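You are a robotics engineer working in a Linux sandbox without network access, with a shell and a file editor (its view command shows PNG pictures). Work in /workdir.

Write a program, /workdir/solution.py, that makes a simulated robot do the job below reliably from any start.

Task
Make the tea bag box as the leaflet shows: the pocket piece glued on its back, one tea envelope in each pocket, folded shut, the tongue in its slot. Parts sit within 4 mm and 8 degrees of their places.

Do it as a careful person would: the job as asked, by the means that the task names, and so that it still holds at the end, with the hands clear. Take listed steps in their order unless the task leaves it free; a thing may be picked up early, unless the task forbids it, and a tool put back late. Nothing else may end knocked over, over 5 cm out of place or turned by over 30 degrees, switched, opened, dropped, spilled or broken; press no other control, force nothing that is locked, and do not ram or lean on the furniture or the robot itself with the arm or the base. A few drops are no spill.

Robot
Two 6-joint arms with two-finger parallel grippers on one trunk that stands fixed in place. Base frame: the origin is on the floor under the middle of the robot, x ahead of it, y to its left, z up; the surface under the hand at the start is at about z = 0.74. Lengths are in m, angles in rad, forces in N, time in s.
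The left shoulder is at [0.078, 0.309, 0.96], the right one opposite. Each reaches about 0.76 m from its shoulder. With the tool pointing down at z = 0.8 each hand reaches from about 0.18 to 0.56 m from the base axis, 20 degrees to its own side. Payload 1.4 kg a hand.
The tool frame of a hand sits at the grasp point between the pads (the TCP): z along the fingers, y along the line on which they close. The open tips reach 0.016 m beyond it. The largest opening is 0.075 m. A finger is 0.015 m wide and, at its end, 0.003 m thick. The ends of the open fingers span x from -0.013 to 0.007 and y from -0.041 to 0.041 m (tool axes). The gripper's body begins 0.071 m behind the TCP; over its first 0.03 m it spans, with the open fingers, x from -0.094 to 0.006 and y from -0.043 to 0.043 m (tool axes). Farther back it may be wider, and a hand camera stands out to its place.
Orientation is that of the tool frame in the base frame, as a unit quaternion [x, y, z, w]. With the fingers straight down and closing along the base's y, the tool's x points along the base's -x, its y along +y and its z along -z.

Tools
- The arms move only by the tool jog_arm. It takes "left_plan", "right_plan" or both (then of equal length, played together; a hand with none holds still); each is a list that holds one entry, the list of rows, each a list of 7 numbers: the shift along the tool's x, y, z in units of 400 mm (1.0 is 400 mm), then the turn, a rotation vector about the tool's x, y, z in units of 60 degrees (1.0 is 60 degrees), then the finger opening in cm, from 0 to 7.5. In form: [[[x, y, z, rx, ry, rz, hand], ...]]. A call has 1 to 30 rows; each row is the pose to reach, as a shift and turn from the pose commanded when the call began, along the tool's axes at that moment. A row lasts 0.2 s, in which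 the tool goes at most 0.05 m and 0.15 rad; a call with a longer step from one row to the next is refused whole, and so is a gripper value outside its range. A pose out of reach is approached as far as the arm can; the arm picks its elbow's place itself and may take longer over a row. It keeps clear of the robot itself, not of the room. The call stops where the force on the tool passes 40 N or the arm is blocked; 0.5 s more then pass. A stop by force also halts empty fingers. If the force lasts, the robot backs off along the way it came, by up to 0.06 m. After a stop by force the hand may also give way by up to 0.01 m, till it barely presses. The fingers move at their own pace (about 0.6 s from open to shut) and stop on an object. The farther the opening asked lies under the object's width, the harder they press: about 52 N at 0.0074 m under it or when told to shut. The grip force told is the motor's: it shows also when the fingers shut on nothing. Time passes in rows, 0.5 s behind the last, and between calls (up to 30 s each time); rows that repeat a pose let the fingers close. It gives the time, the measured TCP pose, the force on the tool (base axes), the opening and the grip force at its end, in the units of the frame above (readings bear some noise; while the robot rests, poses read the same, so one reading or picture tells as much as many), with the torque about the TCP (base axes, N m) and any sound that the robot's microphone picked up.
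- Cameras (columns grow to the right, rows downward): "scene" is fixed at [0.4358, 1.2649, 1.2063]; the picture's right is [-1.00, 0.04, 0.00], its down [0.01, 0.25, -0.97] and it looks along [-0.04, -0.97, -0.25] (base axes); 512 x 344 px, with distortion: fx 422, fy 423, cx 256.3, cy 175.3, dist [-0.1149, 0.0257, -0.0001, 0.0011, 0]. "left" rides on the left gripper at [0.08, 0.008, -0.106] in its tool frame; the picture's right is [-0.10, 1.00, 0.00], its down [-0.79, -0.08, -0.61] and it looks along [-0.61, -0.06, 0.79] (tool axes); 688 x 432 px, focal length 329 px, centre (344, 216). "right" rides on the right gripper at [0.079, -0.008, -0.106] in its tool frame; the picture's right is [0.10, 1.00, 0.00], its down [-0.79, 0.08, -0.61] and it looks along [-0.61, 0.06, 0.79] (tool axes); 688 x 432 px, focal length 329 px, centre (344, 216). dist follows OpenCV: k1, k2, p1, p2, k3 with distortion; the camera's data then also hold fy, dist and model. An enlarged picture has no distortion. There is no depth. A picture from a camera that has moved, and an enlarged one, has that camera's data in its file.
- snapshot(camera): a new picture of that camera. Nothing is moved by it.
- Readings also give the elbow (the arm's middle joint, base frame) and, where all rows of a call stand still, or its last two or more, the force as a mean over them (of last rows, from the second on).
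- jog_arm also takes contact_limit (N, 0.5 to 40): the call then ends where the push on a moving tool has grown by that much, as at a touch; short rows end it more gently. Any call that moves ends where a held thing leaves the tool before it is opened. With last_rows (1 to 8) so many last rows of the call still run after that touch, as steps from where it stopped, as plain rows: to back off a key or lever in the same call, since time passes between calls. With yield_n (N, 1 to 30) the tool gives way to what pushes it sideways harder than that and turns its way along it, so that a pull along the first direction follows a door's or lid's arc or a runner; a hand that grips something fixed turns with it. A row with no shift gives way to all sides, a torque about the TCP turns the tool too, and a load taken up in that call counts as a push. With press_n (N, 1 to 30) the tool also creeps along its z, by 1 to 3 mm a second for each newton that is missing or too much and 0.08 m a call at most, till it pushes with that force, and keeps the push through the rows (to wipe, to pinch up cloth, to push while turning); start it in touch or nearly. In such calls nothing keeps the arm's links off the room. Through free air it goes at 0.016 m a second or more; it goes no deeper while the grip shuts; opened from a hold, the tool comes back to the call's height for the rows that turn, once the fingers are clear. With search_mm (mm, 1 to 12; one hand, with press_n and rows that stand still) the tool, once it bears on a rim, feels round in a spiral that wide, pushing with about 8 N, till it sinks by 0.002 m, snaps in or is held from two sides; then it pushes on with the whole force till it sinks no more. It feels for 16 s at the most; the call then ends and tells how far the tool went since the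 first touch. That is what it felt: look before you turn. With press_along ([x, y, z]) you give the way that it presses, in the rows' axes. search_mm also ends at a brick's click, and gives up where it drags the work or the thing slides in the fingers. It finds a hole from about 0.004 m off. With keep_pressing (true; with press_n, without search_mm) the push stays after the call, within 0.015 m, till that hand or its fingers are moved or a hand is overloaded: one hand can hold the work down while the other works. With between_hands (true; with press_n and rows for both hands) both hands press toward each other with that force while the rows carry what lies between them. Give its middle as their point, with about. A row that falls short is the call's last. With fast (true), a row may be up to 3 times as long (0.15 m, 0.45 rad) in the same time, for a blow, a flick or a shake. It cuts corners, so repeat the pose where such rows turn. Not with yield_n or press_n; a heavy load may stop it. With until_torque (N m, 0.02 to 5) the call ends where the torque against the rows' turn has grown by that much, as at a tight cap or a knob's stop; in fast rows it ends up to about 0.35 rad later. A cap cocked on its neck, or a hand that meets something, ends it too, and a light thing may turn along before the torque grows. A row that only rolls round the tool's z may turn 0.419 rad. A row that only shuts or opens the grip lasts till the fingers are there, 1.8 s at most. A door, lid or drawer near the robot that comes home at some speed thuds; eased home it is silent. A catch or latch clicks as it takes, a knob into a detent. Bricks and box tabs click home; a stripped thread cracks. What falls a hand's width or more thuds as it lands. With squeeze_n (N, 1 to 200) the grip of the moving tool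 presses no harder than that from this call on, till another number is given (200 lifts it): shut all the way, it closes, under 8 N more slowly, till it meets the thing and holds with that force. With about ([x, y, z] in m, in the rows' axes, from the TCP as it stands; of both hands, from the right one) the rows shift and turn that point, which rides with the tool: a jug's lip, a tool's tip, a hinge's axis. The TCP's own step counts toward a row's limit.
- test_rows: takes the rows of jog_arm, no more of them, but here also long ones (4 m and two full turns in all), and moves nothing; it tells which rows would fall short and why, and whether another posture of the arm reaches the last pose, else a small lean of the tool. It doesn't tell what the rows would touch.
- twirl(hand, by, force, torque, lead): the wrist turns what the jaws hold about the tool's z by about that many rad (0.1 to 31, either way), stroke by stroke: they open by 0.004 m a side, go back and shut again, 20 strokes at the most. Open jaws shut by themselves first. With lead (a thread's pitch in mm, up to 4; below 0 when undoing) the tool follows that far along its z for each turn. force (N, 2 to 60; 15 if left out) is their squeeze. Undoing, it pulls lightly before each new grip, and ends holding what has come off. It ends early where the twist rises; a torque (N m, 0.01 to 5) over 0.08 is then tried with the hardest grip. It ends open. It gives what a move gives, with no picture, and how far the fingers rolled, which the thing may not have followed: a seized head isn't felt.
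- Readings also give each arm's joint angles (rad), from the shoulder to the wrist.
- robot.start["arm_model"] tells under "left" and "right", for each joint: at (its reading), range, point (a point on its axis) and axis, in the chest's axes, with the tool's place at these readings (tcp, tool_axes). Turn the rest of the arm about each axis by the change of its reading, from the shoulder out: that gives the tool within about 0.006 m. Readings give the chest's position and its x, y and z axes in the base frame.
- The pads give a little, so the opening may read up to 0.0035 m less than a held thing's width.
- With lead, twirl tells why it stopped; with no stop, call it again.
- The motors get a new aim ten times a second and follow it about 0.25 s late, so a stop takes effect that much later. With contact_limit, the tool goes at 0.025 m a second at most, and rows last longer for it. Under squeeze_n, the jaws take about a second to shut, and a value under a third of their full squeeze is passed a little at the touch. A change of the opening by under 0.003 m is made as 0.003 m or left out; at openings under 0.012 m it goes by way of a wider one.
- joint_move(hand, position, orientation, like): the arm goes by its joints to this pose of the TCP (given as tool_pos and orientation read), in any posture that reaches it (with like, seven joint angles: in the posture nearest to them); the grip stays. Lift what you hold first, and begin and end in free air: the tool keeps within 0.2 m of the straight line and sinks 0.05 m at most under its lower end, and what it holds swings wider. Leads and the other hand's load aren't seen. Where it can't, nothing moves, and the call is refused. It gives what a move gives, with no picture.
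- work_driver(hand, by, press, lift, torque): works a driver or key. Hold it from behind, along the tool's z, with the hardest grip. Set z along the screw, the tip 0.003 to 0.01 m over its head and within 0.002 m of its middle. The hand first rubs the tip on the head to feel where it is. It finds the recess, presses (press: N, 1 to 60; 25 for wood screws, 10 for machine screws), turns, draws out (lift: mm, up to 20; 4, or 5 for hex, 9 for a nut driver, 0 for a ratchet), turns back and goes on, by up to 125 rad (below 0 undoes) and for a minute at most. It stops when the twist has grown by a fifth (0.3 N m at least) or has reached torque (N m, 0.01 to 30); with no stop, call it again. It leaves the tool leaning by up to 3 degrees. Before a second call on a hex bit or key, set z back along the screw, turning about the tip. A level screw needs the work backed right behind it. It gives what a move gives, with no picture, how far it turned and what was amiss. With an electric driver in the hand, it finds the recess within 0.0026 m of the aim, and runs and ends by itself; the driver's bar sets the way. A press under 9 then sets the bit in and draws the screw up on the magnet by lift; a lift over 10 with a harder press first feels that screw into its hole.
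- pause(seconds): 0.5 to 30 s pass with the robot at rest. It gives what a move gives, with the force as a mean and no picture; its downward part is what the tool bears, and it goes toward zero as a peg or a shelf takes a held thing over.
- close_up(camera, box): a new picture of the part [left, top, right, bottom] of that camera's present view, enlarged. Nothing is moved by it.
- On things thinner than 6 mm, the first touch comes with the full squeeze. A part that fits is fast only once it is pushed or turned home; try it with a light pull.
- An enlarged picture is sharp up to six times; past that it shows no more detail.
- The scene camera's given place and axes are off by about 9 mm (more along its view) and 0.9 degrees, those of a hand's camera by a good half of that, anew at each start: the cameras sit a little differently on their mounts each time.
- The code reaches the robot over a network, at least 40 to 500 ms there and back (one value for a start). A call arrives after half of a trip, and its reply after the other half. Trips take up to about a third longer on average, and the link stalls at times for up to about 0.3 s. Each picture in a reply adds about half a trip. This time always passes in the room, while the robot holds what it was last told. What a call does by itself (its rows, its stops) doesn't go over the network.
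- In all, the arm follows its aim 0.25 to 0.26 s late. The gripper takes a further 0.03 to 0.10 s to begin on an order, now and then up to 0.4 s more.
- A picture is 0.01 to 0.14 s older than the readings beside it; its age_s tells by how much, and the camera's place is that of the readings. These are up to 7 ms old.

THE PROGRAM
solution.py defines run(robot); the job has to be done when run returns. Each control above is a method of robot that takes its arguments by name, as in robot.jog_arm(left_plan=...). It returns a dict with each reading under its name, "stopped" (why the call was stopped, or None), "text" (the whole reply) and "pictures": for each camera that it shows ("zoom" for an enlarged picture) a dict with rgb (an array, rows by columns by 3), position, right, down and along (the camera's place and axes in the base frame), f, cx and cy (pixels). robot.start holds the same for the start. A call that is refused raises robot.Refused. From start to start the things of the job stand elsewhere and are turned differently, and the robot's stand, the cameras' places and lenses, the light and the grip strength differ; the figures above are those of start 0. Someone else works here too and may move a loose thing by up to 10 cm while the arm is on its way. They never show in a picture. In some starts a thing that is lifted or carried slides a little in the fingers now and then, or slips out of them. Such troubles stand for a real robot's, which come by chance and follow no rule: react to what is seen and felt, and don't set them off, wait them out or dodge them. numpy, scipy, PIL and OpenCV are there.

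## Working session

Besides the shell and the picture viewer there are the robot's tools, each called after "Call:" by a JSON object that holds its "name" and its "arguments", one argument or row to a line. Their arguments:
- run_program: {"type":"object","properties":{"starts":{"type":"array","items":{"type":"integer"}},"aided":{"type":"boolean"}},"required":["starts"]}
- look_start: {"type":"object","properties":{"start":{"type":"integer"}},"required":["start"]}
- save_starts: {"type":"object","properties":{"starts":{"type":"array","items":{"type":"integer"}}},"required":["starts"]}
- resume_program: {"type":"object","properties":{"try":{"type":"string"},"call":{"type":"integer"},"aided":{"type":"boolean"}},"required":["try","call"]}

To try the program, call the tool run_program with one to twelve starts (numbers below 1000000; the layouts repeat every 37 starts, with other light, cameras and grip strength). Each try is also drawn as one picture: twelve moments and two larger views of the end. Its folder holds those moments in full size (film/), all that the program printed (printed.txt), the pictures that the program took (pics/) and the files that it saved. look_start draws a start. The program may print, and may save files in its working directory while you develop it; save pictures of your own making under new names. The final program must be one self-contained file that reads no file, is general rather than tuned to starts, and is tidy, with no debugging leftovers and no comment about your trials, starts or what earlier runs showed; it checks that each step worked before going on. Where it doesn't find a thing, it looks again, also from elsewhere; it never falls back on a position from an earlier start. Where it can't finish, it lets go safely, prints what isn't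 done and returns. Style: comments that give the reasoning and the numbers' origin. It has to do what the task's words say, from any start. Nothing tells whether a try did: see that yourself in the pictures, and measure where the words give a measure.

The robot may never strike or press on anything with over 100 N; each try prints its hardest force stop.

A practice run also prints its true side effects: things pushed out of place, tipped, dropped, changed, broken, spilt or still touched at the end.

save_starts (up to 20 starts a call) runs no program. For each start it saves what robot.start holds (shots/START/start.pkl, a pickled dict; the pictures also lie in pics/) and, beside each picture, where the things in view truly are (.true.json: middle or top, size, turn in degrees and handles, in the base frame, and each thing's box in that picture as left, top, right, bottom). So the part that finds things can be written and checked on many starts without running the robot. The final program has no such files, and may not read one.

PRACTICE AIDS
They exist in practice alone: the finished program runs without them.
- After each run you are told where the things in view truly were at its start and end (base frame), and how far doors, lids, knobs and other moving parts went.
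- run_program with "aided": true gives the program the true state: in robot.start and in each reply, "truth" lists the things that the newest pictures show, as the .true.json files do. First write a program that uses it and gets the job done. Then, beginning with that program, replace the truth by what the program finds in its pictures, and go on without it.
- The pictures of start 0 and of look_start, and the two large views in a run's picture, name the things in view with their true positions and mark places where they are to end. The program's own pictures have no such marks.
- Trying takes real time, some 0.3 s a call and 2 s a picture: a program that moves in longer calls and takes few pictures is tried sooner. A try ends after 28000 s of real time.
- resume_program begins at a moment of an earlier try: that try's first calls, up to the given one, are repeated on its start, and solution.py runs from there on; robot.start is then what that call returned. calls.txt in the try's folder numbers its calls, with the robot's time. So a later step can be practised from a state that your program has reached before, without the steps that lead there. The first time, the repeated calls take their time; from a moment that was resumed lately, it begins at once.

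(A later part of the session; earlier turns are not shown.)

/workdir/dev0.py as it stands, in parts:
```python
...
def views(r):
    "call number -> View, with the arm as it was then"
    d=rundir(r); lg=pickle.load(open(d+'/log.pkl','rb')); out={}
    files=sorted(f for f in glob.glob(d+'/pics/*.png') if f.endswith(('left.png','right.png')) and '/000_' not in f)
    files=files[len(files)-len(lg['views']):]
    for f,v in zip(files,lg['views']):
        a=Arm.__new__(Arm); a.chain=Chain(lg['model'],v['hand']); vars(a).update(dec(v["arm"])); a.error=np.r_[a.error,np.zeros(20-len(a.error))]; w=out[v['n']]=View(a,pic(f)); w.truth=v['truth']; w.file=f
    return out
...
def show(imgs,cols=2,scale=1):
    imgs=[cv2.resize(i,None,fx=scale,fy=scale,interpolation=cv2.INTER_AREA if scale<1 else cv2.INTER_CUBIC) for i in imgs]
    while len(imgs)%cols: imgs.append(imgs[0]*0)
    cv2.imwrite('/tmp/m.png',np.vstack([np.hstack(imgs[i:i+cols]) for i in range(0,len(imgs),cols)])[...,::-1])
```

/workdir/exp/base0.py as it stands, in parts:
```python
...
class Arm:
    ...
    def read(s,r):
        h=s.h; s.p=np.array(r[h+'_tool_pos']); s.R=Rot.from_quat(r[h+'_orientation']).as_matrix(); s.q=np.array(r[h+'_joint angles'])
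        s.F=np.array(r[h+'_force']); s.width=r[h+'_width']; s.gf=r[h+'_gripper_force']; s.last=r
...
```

Call:
{"name": "resume_program", "arguments": {
  "try": "029_start0",
  "call": 685,
  "aided": true
}}

```text
start 0: the program ran to its end; ended at 973 s after 78 calls; force stops 0; side effects: none; picture: runs/030_start0/film.png
truly, at the start (base frame, m): tea bag box middle [0.435, 0.03, 0.741], turned 63.0 degrees; pleated pocket piece middle [0.379, 0.334, 0.792], turned -93.0 degrees; tea envelope middle [0.486, -0.25, 0.782], turned -110.0 degrees; tea envelope middle [0.318, -0.187, 0.782], turned -110.0 degrees; tea envelope middle [0.402, -0.218, 0.782], turned -110.0 degrees; sachet board middle [0.402, -0.218, 0.753], turned -110.0 degrees; tea bag box bottom middle [0.493, 0.001, 0.741], turned to 0.0 degrees (shut 90.0, open 0.0); tea bag box top middle [0.376, 0.06, 0.741], turned to 0.0 degrees (shut 90.0, open 0.0); craft glue middle [0.521, 0.326, 0.814], turned -93.0 degrees; glue board middle [0.436, 0.331, 0.765], turned -93.0 degrees; tea bag box front middle [0.549, -0.028, 0.741], turned to 0.0 degrees (shut 90.0, open 0.0); tea bag box flap middle [0.345, 0.075, 0.741], turned to 0.0 degrees (shut 90.0, open 0.0); tea bag box tongue middle [0.327, 0.084, 0.741], turned to 0.0 degrees (shut 90.0, open 0.0); tea towel middle [0.576, 0.567, 0.761], its own corners [[0.457, 0.638, 0.747], [0.457, 0.482, 0.759], [0.693, 0.496, 0.747], [0.693, 0.637, 0.747]], 32% lying open; linen tray middle [0.575, 0.565, 0.76], turned -90.0 degrees; leaflet middle [0.764, -0.067, 0.873], turned -110.0 degrees
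truly, at the end (base frame, m): tea bag box middle [0.349, 0.05, 0.741], turned -168.0 degrees; pleated pocket piece middle [0.348, 0.051, 0.761], turned -168.0 degrees; tea envelope middle [0.347, 0.06, 0.746], turned -168.0 degrees; tea envelope middle [0.345, 0.059, 0.755], turned -168.0 degrees; tea envelope middle [0.346, 0.059, 0.764], turned -168.0 degrees; tea bag box tongue middle [0.374, -0.064, 0.758], turned to 59.9 degrees (shut 90.0, open 0.0); tea bag box flap middle [0.37, -0.048, 0.751], turned to 1.0 degrees (shut 90.0, open 0.0); tea bag box top middle [0.363, -0.015, 0.744], turned to 10.4 degrees (shut 90.0, open 0.0); sachet board middle [0.402, -0.218, 0.753], turned -110.0 degrees; tea bag box bottom middle [0.336, 0.111, 0.749], turned to 26.0 degrees (shut 90.0, open 0.0); tea bag box front middle [0.324, 0.167, 0.777], turned to 0.7 degrees (shut 90.0, open 0.0); craft glue middle [0.496, 0.323, 0.814], turned -89.0 degrees; glue board middle [0.412, 0.328, 0.765], turned -94.0 degrees; leaflet middle [0.764, -0.067, 0.873], turned -110.0 degrees; tea towel middle [0.576, 0.567, 0.761], its own corners [[0.457, 0.638, 0.747], [0.457, 0.482, 0.759], [0.693, 0.496, 0.747], [0.693, 0.637, 0.747]], 32% lying open
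truly, parts that move: tea bag box bottom turns from 90 (shut) to 0 (open) degrees: 0 at the start, 0 to 56.3 on the way, 26 at the end; tea bag box top turns from 90 (shut) to 0 (open) degrees: 0 at the start, 0 to 29.9 on the way, 10.4 at the end; tea bag box front turns from 90 (shut) to 0 (open) degrees: 0 at the start, 0 to 1 on the way, 0.7 at the end; tea bag box flap turns from 90 (shut) to 0 (open) degrees: 0 at the start, 0 to 4.8 on the way, 1 at the end; tea bag box tongue turns from 90 (shut) to 0 (open) degrees: 0 at the start, 0 to 104.6 on the way, 59.9 at the end
```

```bash
cd /workdir && ./o "" 260
```

```text
/workdir/runs/030_start0
#685 t874   fold places 6
#685 t874   box [('left', 5)] ([347.1  53.6 741.5] mm, [  0.    0.  102.4] deg)
#690 t885   sight box 0.9745 ([344.2  76.  742.1] mm, [-0.7 -0.4 75.7] deg) [0.32 1.86 0.64]
#697 t892   sight box 0.9871 ([344.4  76.5 742.5] mm, [-0.8 -0.1 75.8] deg) [0.11 0.51 0.42]
#703 t900   shut on box 0.0673 10.2 [-0.2 -0.4 1.3]
#707 t904   held box 0.936 ([-19.9   0.   20.9] mm, [178.1   0.2  22.2] deg) [-1.69 0. 2.49] [-0.41 0.81 0.23]
#710 t910   tipped box=[343.  72. 779.]/-168.0/56 envelope=[341.  82. 774.]/-168.0/57 envelope=[338.  89. 779.]/-168.0/57 envelope=[337.  96. 784.]/-168.0/57 bottom=56.3 top=12.6 front=1.0 flap=1.3 [0.1 0.9 2.9]
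#717 t923   sight box 0.9774 ([347.2  53.8 742.8] mm, [ -0.5  -0.4 102.3] deg) [0.15 0.19 1.33]
#717 t923 box=[349.  49. 741.]/-167.0/0 envelope=[347.  59. 746.]/-167.0/1 envelope=[345.  58. 755.]/-167.0/1 envelope=[346.  59. 764.]/-167.0/1 bottom=26.3 top=12.4 flap=1.2 front=0.8 tongue=1.1
#717 t923 == checkpoint seat
#722 t932   creases 0.9136 ([349.9  52.9 741.5] mm, [ -0.4  -0.2 102.6] deg) [25.49 2.15 10.29 2.89 -1.34] box=[349.  49. 741.]/-167.0/0 tongue=1.1 flap=1.2 top=12.4 bottom=26.3 front=0.8
#727 t936   creases 0.8966 ([350.   53.8 741.2] mm, [ -0.6  -0.3 102.6] deg) [25.53 2.78 9.69 4.02 -0.96] box=[349.  49. 741.]/-167.0/0 tongue=1.1 flap=1.2 top=12.4 bottom=26.3 front=0.8
#731 t941   forked 0.0022 [-1.2 -0.3 1.8]
#733 t943 box=[348.  50. 741.]/-167.0/0 tongue=18.7 flap=3.0 top=12.5 bottom=26.0 front=0.7
#737 t946 -30 box=[347.  51. 741.]/-167.0/0 tongue=40.2 flap=3.0 top=11.7 bottom=26.0 front=0.7 [-0.5 -0.3 -0.5]
#741 t950 -10 box=[349.  49. 741.]/-167.0/0 tongue=59.3 flap=3.0 top=12.9 bottom=26.0 front=0.7 [-2.1 -0.8 0.2]
#746 t955 10 box=[349.  50. 741.]/-167.0/0 tongue=81.3 flap=3.0 top=11.1 bottom=26.0 front=0.7 [-0.9 -1.5 0.8]
#751 t960 25 box=[350.  49. 741.]/-168.0/0 tongue=96.4 flap=3.6 top=10.1 bottom=26.0 front=0.7 [-0.5 -2.9 0.6]
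#755 t964 35 box=[350.  49. 741.]/-168.0/0 tongue=104.6 flap=4.8 top=8.6 bottom=26.0 front=0.7 [1.4 0.7 0.6]
#763 t973 box=[349.  50. 741.]/-168.0/0 tongue=59.9 flap=1.0 top=10.4 bottom=26.0 front=0.7
#763 t973 == checkpoint bent
#763 t973 end cpu 3.2022
```

```bash
cd /workdir && ls runs | tail -3 && cat src/k_fold.py | tail -40 && cat > /tmp/b.py <<'E'
exec(open('/workdir/dev0.py').read())
V=views('030')
show([V[n].rgb for n in (717,722,727,733,755,763)],3,0.75)
E
python3 /tmp/b.py
```

```text
028_start9
029_start0
030_start0
    def seat_envelopes(self):
        """Tipped steeply over its bottom crease, the box lets the envelopes slide home."""
        places = [p for p in self.free_places() if abs(p.R[1, 0]) > 0.7]
        places = sorted(places, key=lambda p: np.linalg.norm(p.minus(self.where["box"]) * (1, 1, 1, 0, 0, 0.1)))
        places = [p for p in places if self.fold_ease(p) > 0.8]
        note("  fold places", len(places))  # DEV
        pose = self.take_box_to([[p, tipped(p, BOTTOM, 30), tipped(p, BOTTOM, 57)] for p in places])[0]
        arm = self.arms[self.held["box"][0]]
        self.tip_box(pose, BOTTOM, 57)
        self.set_down(pose)

    def bend_tongue(self):
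        """The tongue is taken between the fingertips and turned over about its crease."""
        box = self.where["box"]
        arm = self.folding_hands(box)[1]
        self.park(self.room.other(arm))

        def fork(lean, gap, w=None):
            crease = panel_frames(self.angles)[FLAP + 1] @ vec(CREASES[TONGUE][0], 0, -CARD / 2)
            return leaning(self.where["box"], crease * (1, 1, 1 if w is None else 0) + vec(0, 0, w or 0), lean) @ back(gap * MM)

        arm.opening = 1.6
        self.room.travel(arm, fork(-50, 40))
        self.measure_creases(self.look(arm))
        arm.creep(fork(-50, 14), step=0.015)
        arm.settle()
        self.measure_creases(self.look(arm), 2)
        arm.creep(fork(-50, 1.5), step=0.005)
        arm.fingers(0.3, squeeze_n=200)
        note("  forked", arm.width, arm.force); self.look(arm); note(tr(*HING))  # DEV
        for lean in (-30, -10, 10, 25, 35):
            arm.creep(fork(lean, 1.5), step=0.02)
            self.look(arm); note(lean, tr(*HING), arm.force)  # DEV
        arm.creep(fork(0, 1.5), step=0.02)
        arm.fingers(1.6)
        arm.go(fork(0, 40), step=0.008)
        self.look(arm); note(tr(*HING))  # DEV


Job = Folder  # DEV
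```

```bash
cd /workdir && ls && wc -l src/*.py && cat build.py m2.py devkit.py dev0.py o
```

```text
build.py
dev0.py
devkit.py
dry.py
exp
kin.py
m1.py
m2.py
mont.py
o
pics
runs
shots
solution.py
src
start0
t1.py
t10.py
t11.py
t12.py
t13.py
t14.py
t15.py
t16.py
t17.py
t2.py
t3.py
t4.py
t5.py
t6.py
t7.py
t8.py
t9.py
vis0.py
  137 src/a_geom.py
  116 src/b_shapes.py
  272 src/c_eyes.py
  195 src/d_arm.py
   98 src/e_room.py
  293 src/f_survey.py
  171 src/g_handle.py
  145 src/h_glue.py
   78 src/i_box.py
   74 src/j_fill.py
   85 src/k_fold.py
 1664 total
# build.py main.py [run tag]: dev build -> solution.py ; build.py final -> the deliverable
import sys,glob,re,base64,zlib,pickle
src=''.join(open(f).read() for f in sorted(glob.glob('/workdir/src/[a-y]_*.py')))
if sys.argv[1]=='final':
    out=''.join(l for l in (src+open('/workdir/src/z_run.py').read()).splitlines(True) if not l.rstrip().endswith('# DEV'))
else:
    c=''
    if len(sys.argv)>2:
        d=glob.glob(f'/workdir/runs/{sys.argv[2]}*')[0]; raw=open(f'{d}/ck_{sys.argv[3]}.pkl','rb').read(); c=base64.b64encode(zlib.compress(raw)).decode(); print('resume',d.split('/')[-1],'call',pickle.loads(raw)['n'])
    out=src+open('/workdir/devkit.py').read()+f'CHECKPOINT={c!r}\n'+open(sys.argv[1]).read()
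compile(out,'solution.py','exec'); open('/workdir/solution.py','w').write(out)
def main(job):
    job.seat_envelopes(); note(tr(*HING,'envelope')); ck(job,'seat')
    job.bend_tongue(); ck(job,'bent')

# ---------------- DEV HARNESS ----------------
import pickle,base64,zlib,traceback,sys
np.set_printoptions(precision=2,suppress=True,linewidth=200)
_out=open('out.txt','w'); _R=[None]
def note(*a):
    r=_R[0]; print('#%d t%.0f'%(r.n,r.t),*[(' '.join(str(x).split()) if isinstance(x,np.ndarray) else round(float(x),4) if isinstance(x,(float,np.floating)) else x) for x in a],file=_out,flush=True)
class Log:
    def __init__(s,robot,n=0):
        s.r=robot; s.start=robot.start; s.Refused=robot.Refused; s.log=[]; s.n=n; s.t=robot.start.get('time',0); s.truth=robot.start.get('truth'); s.pics=0
    def __getattr__(s,name):
        def f(**kw):
            s.n+=1; r=getattr(s.r,name)(**kw); s.t=r.get('time',s.t)
            if r.get('truth'): s.truth=r['truth']
            ex=[l for l in r['text'].split('\n') if not l.startswith(('time','left','right','chest','taken','stops so far')) and 'times; it has' not in l]
            if ex: note('   !!',ex)
            s.log.append((s.n,name,kw,{k:v for k,v in r.items() if k not in('pictures','text')})); return r
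        return f
def things():
    T=_R[0].truth or []; return T['things'] if isinstance(T,dict) else T
def tr(*names):
    return ' '.join(t['name'].split()[-1]+'='+(str(t['now']) if 'now' in t else '%s/%s/%s'%(np.array(t['centre'])*1000,t.get('yaw'),t.get('tilt'))) for t in things() if any(t['name'].endswith(n) for n in names))
HING=('box','bottom','front','top','flap','tongue')
def enc(o):
    if isinstance(o,Pose): return ('POSE',o.p,o.R)
    if isinstance(o,dict): return {k:enc(v) for k,v in o.items()}
    if isinstance(o,(list,tuple)): return type(o)(enc(v) for v in o)
    return o
def dec(o):
    if isinstance(o,tuple) and len(o)==3 and isinstance(o[0],str) and o[0]=='POSE': return Pose(o[1],o[2])
    if isinstance(o,dict): return {k:dec(v) for k,v in o.items()}
    if isinstance(o,(list,tuple)): return type(o)(dec(v) for v in o)
    return o
def armstate(a): return enc({k:v for k,v in vars(a).items() if k not in('robot','chain')})
def ck(job,tag):
    st=dict(n=_R[0].n,t=_R[0].t,model=job.model_,arms={h:armstate(a) for h,a in job.arms.items()},blocks=enc(job.room.blocks),
            job=enc({k:v for k,v in vars(job).items() if k not in('robot','arms','left','right','room','model_','pictured')}))
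    pickle.dump(st,open(f'ck_{tag}.pkl','wb')); note('== checkpoint',tag)
def restore(cls,robot,st):
    job=cls.__new__(cls); job.robot=robot; job.arms={}; job.model_=st['model']
    for h in('left','right'):
        a=job.arms[h]=Arm.__new__(Arm); a.robot=robot; a.chain=Chain(st['model'],h); vars(a).update(dec(st['arms'][h]))
    job.left,job.right=job.arms['left'],job.arms['right']; job.room=Room(job.arms); job.room.blocks=dec(st['blocks']); vars(job).update(dec(st['job'])); job.pictured={}; return job
_views=[]
_vinit=View.__init__
def _vi(s,arm,picture):
    _vinit(s,arm,picture); _views.append(dict(n=_R[0].n,hand=arm.hand,arm=armstate(arm),pos=list(picture['position']),truth=_R[0].truth))
if 'OFFLINE' not in globals(): View.__init__=_vi
def scene(tag,p,w=70):
    robot=_R[0]; c=JOB[0].model_['scene']; d=np.array(p)-c['position']; z=d@c['along']; W,H=c['size']
    u=c['cx']+c['f']*(d@c['right'])/z; v=c['cy']+c['f']*(d@c['down'])/z; hh=w*H/W
    u=np.clip(u,w,W-w); v=np.clip(v,hh,H-hh)
    robot.close_up(camera='scene',box=[int(u-w),int(v-hh),int(u+w),int(v+hh)]); note(tag,tr(*HING))
JOB=[None]
def run(robot):
    cls=globals().get('Job',Bench)
    if CHECKPOINT:
        st=pickle.loads(zlib.decompress(base64.b64decode(CHECKPOINT))); robot=_R[0]=Log(robot,st['n']); robot.t=st['t']; job=restore(cls,robot,st)
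    else:
        robot=_R[0]=Log(robot); job=cls(robot); c=robot.start['pictures']['scene']
        job.model_={k:robot.start[k] for k in('arm_model','chest position','chest axes')}
        job.model_['scene']={**{k:v for k,v in c.items() if k!='rgb'},'size':c['rgb'].shape[1::-1]}
    JOB[0]=job
    try: main(job)
    except Exception: note('CRASH',traceback.format_exc())
    finally: note('end cpu',time.process_time()); pickle.dump({'model':job.model_,'log':robot.log,'views':_views},open('log.pkl','wb'))
# offline helpers
import pickle,json,glob,sys,os
OFFLINE=1
for f in sorted(glob.glob('/workdir/src/[a-y]_*.py')): exec(compile(open(f).read(),f,'exec'),globals())
_cwd=os.getcwd(); os.chdir('/tmp'); exec(open('/workdir/devkit.py').read()); os.chdir(_cwd)
def note(*a): print(*[(' '.join(str(x).split()) if isinstance(x,np.ndarray) else round(float(x),4) if isinstance(x,(float,np.floating)) else x) for x in a])
class Fake:
    def __init__(s,st): s.start=st
def truth(s):
    T={}
    for f in glob.glob(f'/workdir/shots/{s}/pics/*.true.json'):
        d=json.load(open(f)); d=d['things'] if isinstance(d,dict) else d
        for t in d: T[t['name']+str(np.round(t['centre'][0],2)) if 'envelope' in t['name'] else t['name']]=t
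    return T
def pic(f):
    c=json.load(open(f[:-4]+'.json')); c['rgb']=cv2.imread(f)[...,::-1].copy(); return c
def rundir(r): return glob.glob(f'/workdir/runs/{r}*')[0]
def views(r):
    "call number -> View, with the arm as it was then"
    d=rundir(r); lg=pickle.load(open(d+'/log.pkl','rb')); out={}
    files=sorted(f for f in glob.glob(d+'/pics/*.png') if f.endswith(('left.png','right.png')) and '/000_' not in f)
    files=files[len(files)-len(lg['views']):]
    for f,v in zip(files,lg['views']):
        a=Arm.__new__(Arm); a.chain=Chain(lg['model'],v['hand']); vars(a).update(dec(v["arm"])); a.error=np.r_[a.error,np.zeros(20-len(a.error))]; w=out[v['n']]=View(a,pic(f)); w.truth=v['truth']; w.file=f
    return out
def job_at(r,tag): return restore(globals().get('Job',Bench),None,pickle.load(open(rundir(r)+f'/ck_{tag}.pkl','rb')))
def draw(view,shape,points,img=None,col=(0,255,255)):
    img=view.rgb.copy() if img is None else img
    for p in view.outline(shape,points,view.camera)[2]: cv2.circle(img,tuple(np.round(p).astype(int)),0,col,-1)
    return img
def show(imgs,cols=2,scale=1):
    imgs=[cv2.resize(i,None,fx=scale,fy=scale,interpolation=cv2.INTER_AREA if scale<1 else cv2.INTER_CUBIC) for i in imgs]
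    while len(imgs)%cols: imgs.append(imgs[0]*0)
    cv2.imwrite('/tmp/m.png',np.vstack([np.hstack(imgs[i:i+cols]) for i in range(0,len(imgs),cols)])[...,::-1])
#!/bin/bash
# print the log of the newest (or the named) run
d=$(ls -d /workdir/runs/${1}* | tail -1); echo $d; grep -v ' spot \| view \|   left \|   right \|^    ' $d/out.txt | cut -c1-${2:-200}
```

```bash
cd /workdir && cat src/a_geom.py src/b_shapes.py
```

```text
import copy
import time

import cv2
import numpy as np
from scipy.ndimage import gaussian_filter1d, map_coordinates
from scipy.optimize import least_squares
from scipy.spatial.transform import Rotation

MM = 0.001
X, Y, Z = np.eye(3)


def vec(*mm):
    """A vector in metres from millimetres."""
    return np.array(mm, float) * MM


def unit(v):
    return np.asarray(v, float) / np.linalg.norm(v)


def turn(v):
    """The rotation matrix of a rotation vector (Rodrigues)."""
    return cv2.Rodrigues(np.asarray(v, float))[0]


def about(axis, degrees):
    return turn(unit(axis) * np.radians(degrees))


def rotvec(R):
    return Rotation.from_matrix(R).as_rotvec()


def wrap(degrees):
    return (degrees + 180.0) % 360.0 - 180.0


def heading(v):
    return np.degrees(np.arctan2(v[1], v[0]))


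class Pose:
    """A rigid placement. pose @ pose chains them, pose @ points maps points."""

    def __init__(self, p=(0, 0, 0), R=None):
        self.p = np.array(p, float)
        self.R = np.eye(3) if R is None else np.array(R, float)

    def __matmul__(self, other):
        if isinstance(other, Pose):
            return Pose(self.R @ other.p + self.p, self.R @ other.R)
        return np.asarray(other) @ self.R.T + self.p

    def inv(self):
        return Pose(-self.R.T @ self.p, self.R.T)

    def shifted(self, d):
        return Pose(self.p + d, self.R)

    def nudged(self, x):
        """Shifted by x[:3] and turned by x[3:] about its own origin, both in the outer axes."""
        return Pose(self.p + x[:3], turn(x[3:6]) @ self.R)

    def minus(self, other):
        return np.r_[self.p - other.p, rotvec(self.R @ other.R.T)]

    @property
    def yaw(self):
        return heading(self.R[:, 0])

    def __repr__(self):
        return f"({np.round(self.p / MM, 1)} mm, {np.round(np.degrees(rotvec(self.R)), 1)} deg)"


def pointing(yaw, pitch=0.0, roll=0.0):
    """Tool axes: fingers down and the camera behind them for one who faces along yaw; pitch
    swings the fingertips forward, roll swings them to the left."""
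    return about(Z, yaw) @ about(Y, -pitch) @ about(X, roll) @ np.diag([-1.0, 1.0, -1.0])


class Chain:
    """An arm's kinematics, from robot.start["arm_model"]. The third of its seven joints is fixed."""
    MOVING = [0, 1, 3, 4, 5, 6]

    def __init__(self, start, hand):
        model = start["arm_model"][hand]
        chest = Pose(start["chest position"], np.array(start["chest axes"]).T)
        self.at = np.array(model["at"])[self.MOVING]
        self.limits = np.array(model["range"])[self.MOVING]
        self.points = chest @ np.array(model["point"])[self.MOVING]
        self.axes = np.array([unit(chest.R @ model["axis"][j]) for j in self.MOVING])
        u, _, vt = np.linalg.svd(np.array(model["tool_axes"]).T)
        self.tool = chest @ Pose(model["tcp"], u @ vt)
        # With the elbow and the wrist's yaw at a right angle and all else at zero, the upper arm
        # stands up and the hand points ahead: the link lengths for the inverse are read off there.
        tool, points, axes = self.forward([0, 0, np.pi / 2, 0, np.pi / 2, 0], True)
        self.base = points[0]
        self.signs = np.sign([axes[0, 2], axes[4, 2], axes[5, 0]])
        wrist = np.array([points[4, 0], self.base[1], points[3, 2]])
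        self.wrist_in_tool = tool.inv() @ wrist
        self.shoulder = np.array([points[1, 0] - self.base[0], points[1, 2]])
        self.upper = points[2, 2] - points[1, 2]
        fore = points[3] - points[2]
        self.fore, self.fore_bend = np.hypot(fore[0], fore[2]), np.arctan2(fore[2], fore[0])
        self.hand = wrist[0] - points[3, 0]

    def forward(self, q, with_joints=False):
        link, points, axes = Pose(), [], []
        for point, axis, angle in zip(self.points, self.axes, np.asarray(q) - self.at):
            points.append(link @ point)
            axes.append(link.R @ axis)
            R = turn(axis * angle)
            link = link @ Pose(point - R @ point, R)
        tool = link @ self.tool
        return (tool, np.array(points), np.array(axes)) if with_joints else tool

    def inverse(self, pose):
        """Joint angles (elbow up) and the least room that is left to a joint's limit or to the
        stretched arm, in rad; below zero the pose is out of reach."""
        wrist = pose @ self.wrist_in_tool - self.base
        swing = np.arctan2(wrist[1], wrist[0])
        R = turn(Z * -swing) @ pose.R
        dip, yaw = np.arctan2(-R[2, 2], R[0, 2]), np.arcsin(np.clip(R[1, 2], -1, 1))
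        rest = (turn(Y * dip) @ turn(Z * yaw)).T @ R
        roll = np.arctan2(rest[2, 1], rest[1, 1])
        ahead = np.hypot(wrist[0], wrist[1]) - self.hand * np.cos(dip) - self.shoulder[0]
        up = wrist[2] + self.base[2] + self.hand * np.sin(dip) - self.shoulder[1]
        cos = (ahead ** 2 + up ** 2 - self.upper ** 2 - self.fore ** 2) / (2 * self.upper * self.fore)
        bend = np.arccos(np.clip(cos, -1, 1))
        lean = np.arctan2(ahead, up) - np.arctan2(self.fore * np.sin(bend), self.upper + self.fore * np.cos(bend))
        elbow = bend + self.fore_bend
        q = np.array([swing * self.signs[0], lean, elbow, dip + np.pi / 2 - lean - elbow,
                      np.pi / 2 + yaw * self.signs[1], roll * self.signs[2]])
        stretch = bend - 0.25 if cos < 1 else -0.25 - (cos - 1) * 3
        return q, min(np.min(q - self.limits[:, 0]), np.min(self.limits[:, 1] - q), stretch)


# ------------------------------------------------------------------------------------------------
# The things of the job. All sizes are in mm, measured on the parts with the hand cameras.
#
# The box's frame lies on the inside of the back panel, in its middle: u (x) runs along the blank
# toward the front panel, v (y) across it, w (z) up. The pocket piece has the same frame when it is
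# in its place. An envelope's frame is in its middle, with x toward the edge that goes in first.
# ------------------------------------------------------------------------------------------------
TABLE = 0.74
CARD = 1.5
LEDGES = ((-7.5, 0.8), (-7.5, 10.1), (-1.5, 19.0))    # u where each pocket's floor begins, w of it
MOUTHS = (-7.5, -1.5, 4.7)                            # u where each pocket's roof begins
ORDER = ("green", "yellow", "purple")                 # the leaflet's steps 3 to 5, lowest pocket first


class Shape:
    """A thing as a set of flat faces; points are in metres."""

    def __init__(self, faces):
        self.points = np.concatenate(faces) * MM
        self.faces = np.split(np.arange(len(self.points)), np.cumsum([len(f) for f in faces])[:-1])
        self.edges = np.concatenate([np.c_[f, np.roll(f, -1)] for f in self.faces])


def prism(outline, low, high):
    """The faces of a plane outline drawn up from one height to another."""
    a, b = (np.c_[outline, np.full(len(outline), h)] for h in (low, high))
    return [a, b] + [np.array([a[i - 1], a[i], b[i], b[i - 1]]) for i in range(len(a))]


def oblong(u0, u1, v):
    return np.array([(u0, -v), (u1, -v), (u1, v), (u0, v)], float)


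def piece_faces():
    """A plate, two pleated side walls, the end wall and three dividers with stepped mouths."""
    faces = prism(oblong(-44.5, 44.5, 39), 0, 0.8)
    pleats = [(34.5 if i % 2 else 31.5, 1.2 + 4.35 * i) for i in range(9)]
    for side in (1, -1):
        for (v0, w0), (v1, w1) in zip(pleats, pleats[1:]):
            faces.append([(-29.4, side * v0, w0), (44, side * v0, w0), (44, side * v1, w1), (-29.4, side * v1, w1)])
    faces.append([(44.3, -33, 0.8), (44.3, 33, 0.8), (44.3, 33, 36), (44.3, -33, 36)])
    return faces + [np.c_[oblong(u, 44, 32), np.full(4, w)] for u, w in zip(MOUTHS, (9.7, 18.6, 27.4))]


def round_faces(profile, sides=20):
    """A turned body from its (radius, height) profile."""
    ring = np.array([(np.cos(a), np.sin(a)) for a in np.arange(sides) * 2 * np.pi / sides])
    rings = [np.c_[ring * r, np.full(sides, h)] for r, h in profile]
    return [rings[0], rings[-1]] + [np.array([a[i - 1], a[i], b[i], b[i - 1]])
                                    for a, b in zip(rings, rings[1:]) for i in range(sides)]


# The blank's creases: u of each and the way (+u or -u) in which its wing runs on.
BOTTOM, FRONT, TOP, FLAP, TONGUE = range(5)
CREASES = ((46, 1), (84, 1), (-46, -1), (-86, -1), (-116, -1))
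FRONT_END, TONGUE_END, SLOT = 173, -124, 145.5
FLAT, SHUT = np.zeros(5), np.full(5, 90.0)
PANELS = (oblong(-46, 46, 40), oblong(46, 84, 40), oblong(84, FRONT_END, 40), oblong(-86, -46, 40),
          np.array([(-86, -40), (-86, 40), (-110, 40), (-116, 34), (-116, -34), (-110, -40)], float),
          np.array([(-116, -13.5), (-116, 13.5), (-121, 13.5), (-124, 10.5), (-124, -10.5), (-121, -13.5)]))


def panel_frames(angles):
    """For the back and the panel behind each crease: where a point of the flat blank goes to."""
    frames = [Pose()]
    for k, ((u, way), angle) in enumerate(zip(CREASES, angles)):
        axis, R = vec(u, 0, -CARD / 2), about(Y, -way * angle)
        frames.append(frames[0 if k in (BOTTOM, TOP) else -1] @ Pose(axis - R @ axis, R))
    return frames


class Box(Shape):
    """The blank, with or without the pocket piece; folded() gives its points at some angles."""

    def __init__(self, with_piece):
        parts = [prism(panel, -CARD, 0) for panel in PANELS]
        if with_piece:
            parts[0] += piece_faces()
        super().__init__(sum(parts, []))
        self.panel = np.concatenate([np.full(sum(map(len, part)), k) for k, part in enumerate(parts)])

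    def folded(self, angles):
        points = self.points.copy()
        for k, frame in enumerate(panel_frames(angles)):
            points[self.panel == k] = frame @ self.points[self.panel == k]
        return points


BLANK, BOX = Box(False), Box(True)
PIECE = Shape(piece_faces())
# An envelope is 68 x 56 x 5 with rounded edges: two slabs stand for the rounding.
ENVELOPE = Shape(prism(oblong(-34, 34, 28), -1, 1) + prism(oblong(-33, 33, 27), -2.5, 2.5))
RACKED = Shape(prism(oblong(-34, 16, 28), -1, 1) + prism(oblong(-33, 16, 27), -2.5, 2.5))   # above the rack's bars
BOARD = Shape(prism(oblong(-150, 150, 60), 0, 8))
# The bottle's frame is at its nozzle; the holder hides all under 30 mm.
HOLSTERED = Shape(round_faces([(15, 32), (15, 102), (13, 106), (9, 108)]))
BOTTLE = Shape(round_faces([(13, 30.5), (14.9, 32.5), (14.9, 102), (13, 106), (9, 108)]))
NOZZLE = Shape(round_faces([(0.8, 0), (3, 21.8), (8, 21.9), (8, 25)]))
BAND = Shape(round_faces([(14.9, 83.1), (14.9, 94)])[9:17])         # the green band's side toward -x
HOLE = Shape(round_faces([(9.3, 29.9), (9.3, 30)]))                 # the holder's, in the same frame


def finger_points(side, opening):
    """Corners of a finger in the tool's frame: a plate that thickens and widens away from its tip."""
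    return np.array([(x, side * (opening / MM / 2 + y), z) for x, z, thick in
                     ((7, 16, 3), (-13, 16, 3), (7, -24, 13), (7, -56, 24), (-94, -56, 24))
                     for y in (0, thick)]) * MM


HAND_BODY = np.array([(x, y, z) for x in (-94, 7) for y in (-50, 50) for z in (-63, -101)]) * MM
TIP = vec(-3, 0, 16)            # the middle of the fingers' ends,
TOE, HEEL = vec(7, 0, 16), vec(-13, 0, 16)      # their corner on the camera's side, and the other
# The corner of each fingertip that the hand's camera sees topmost, from the finger's inner face.
APEX = vec(5.0, 1.7, 16.0)
```

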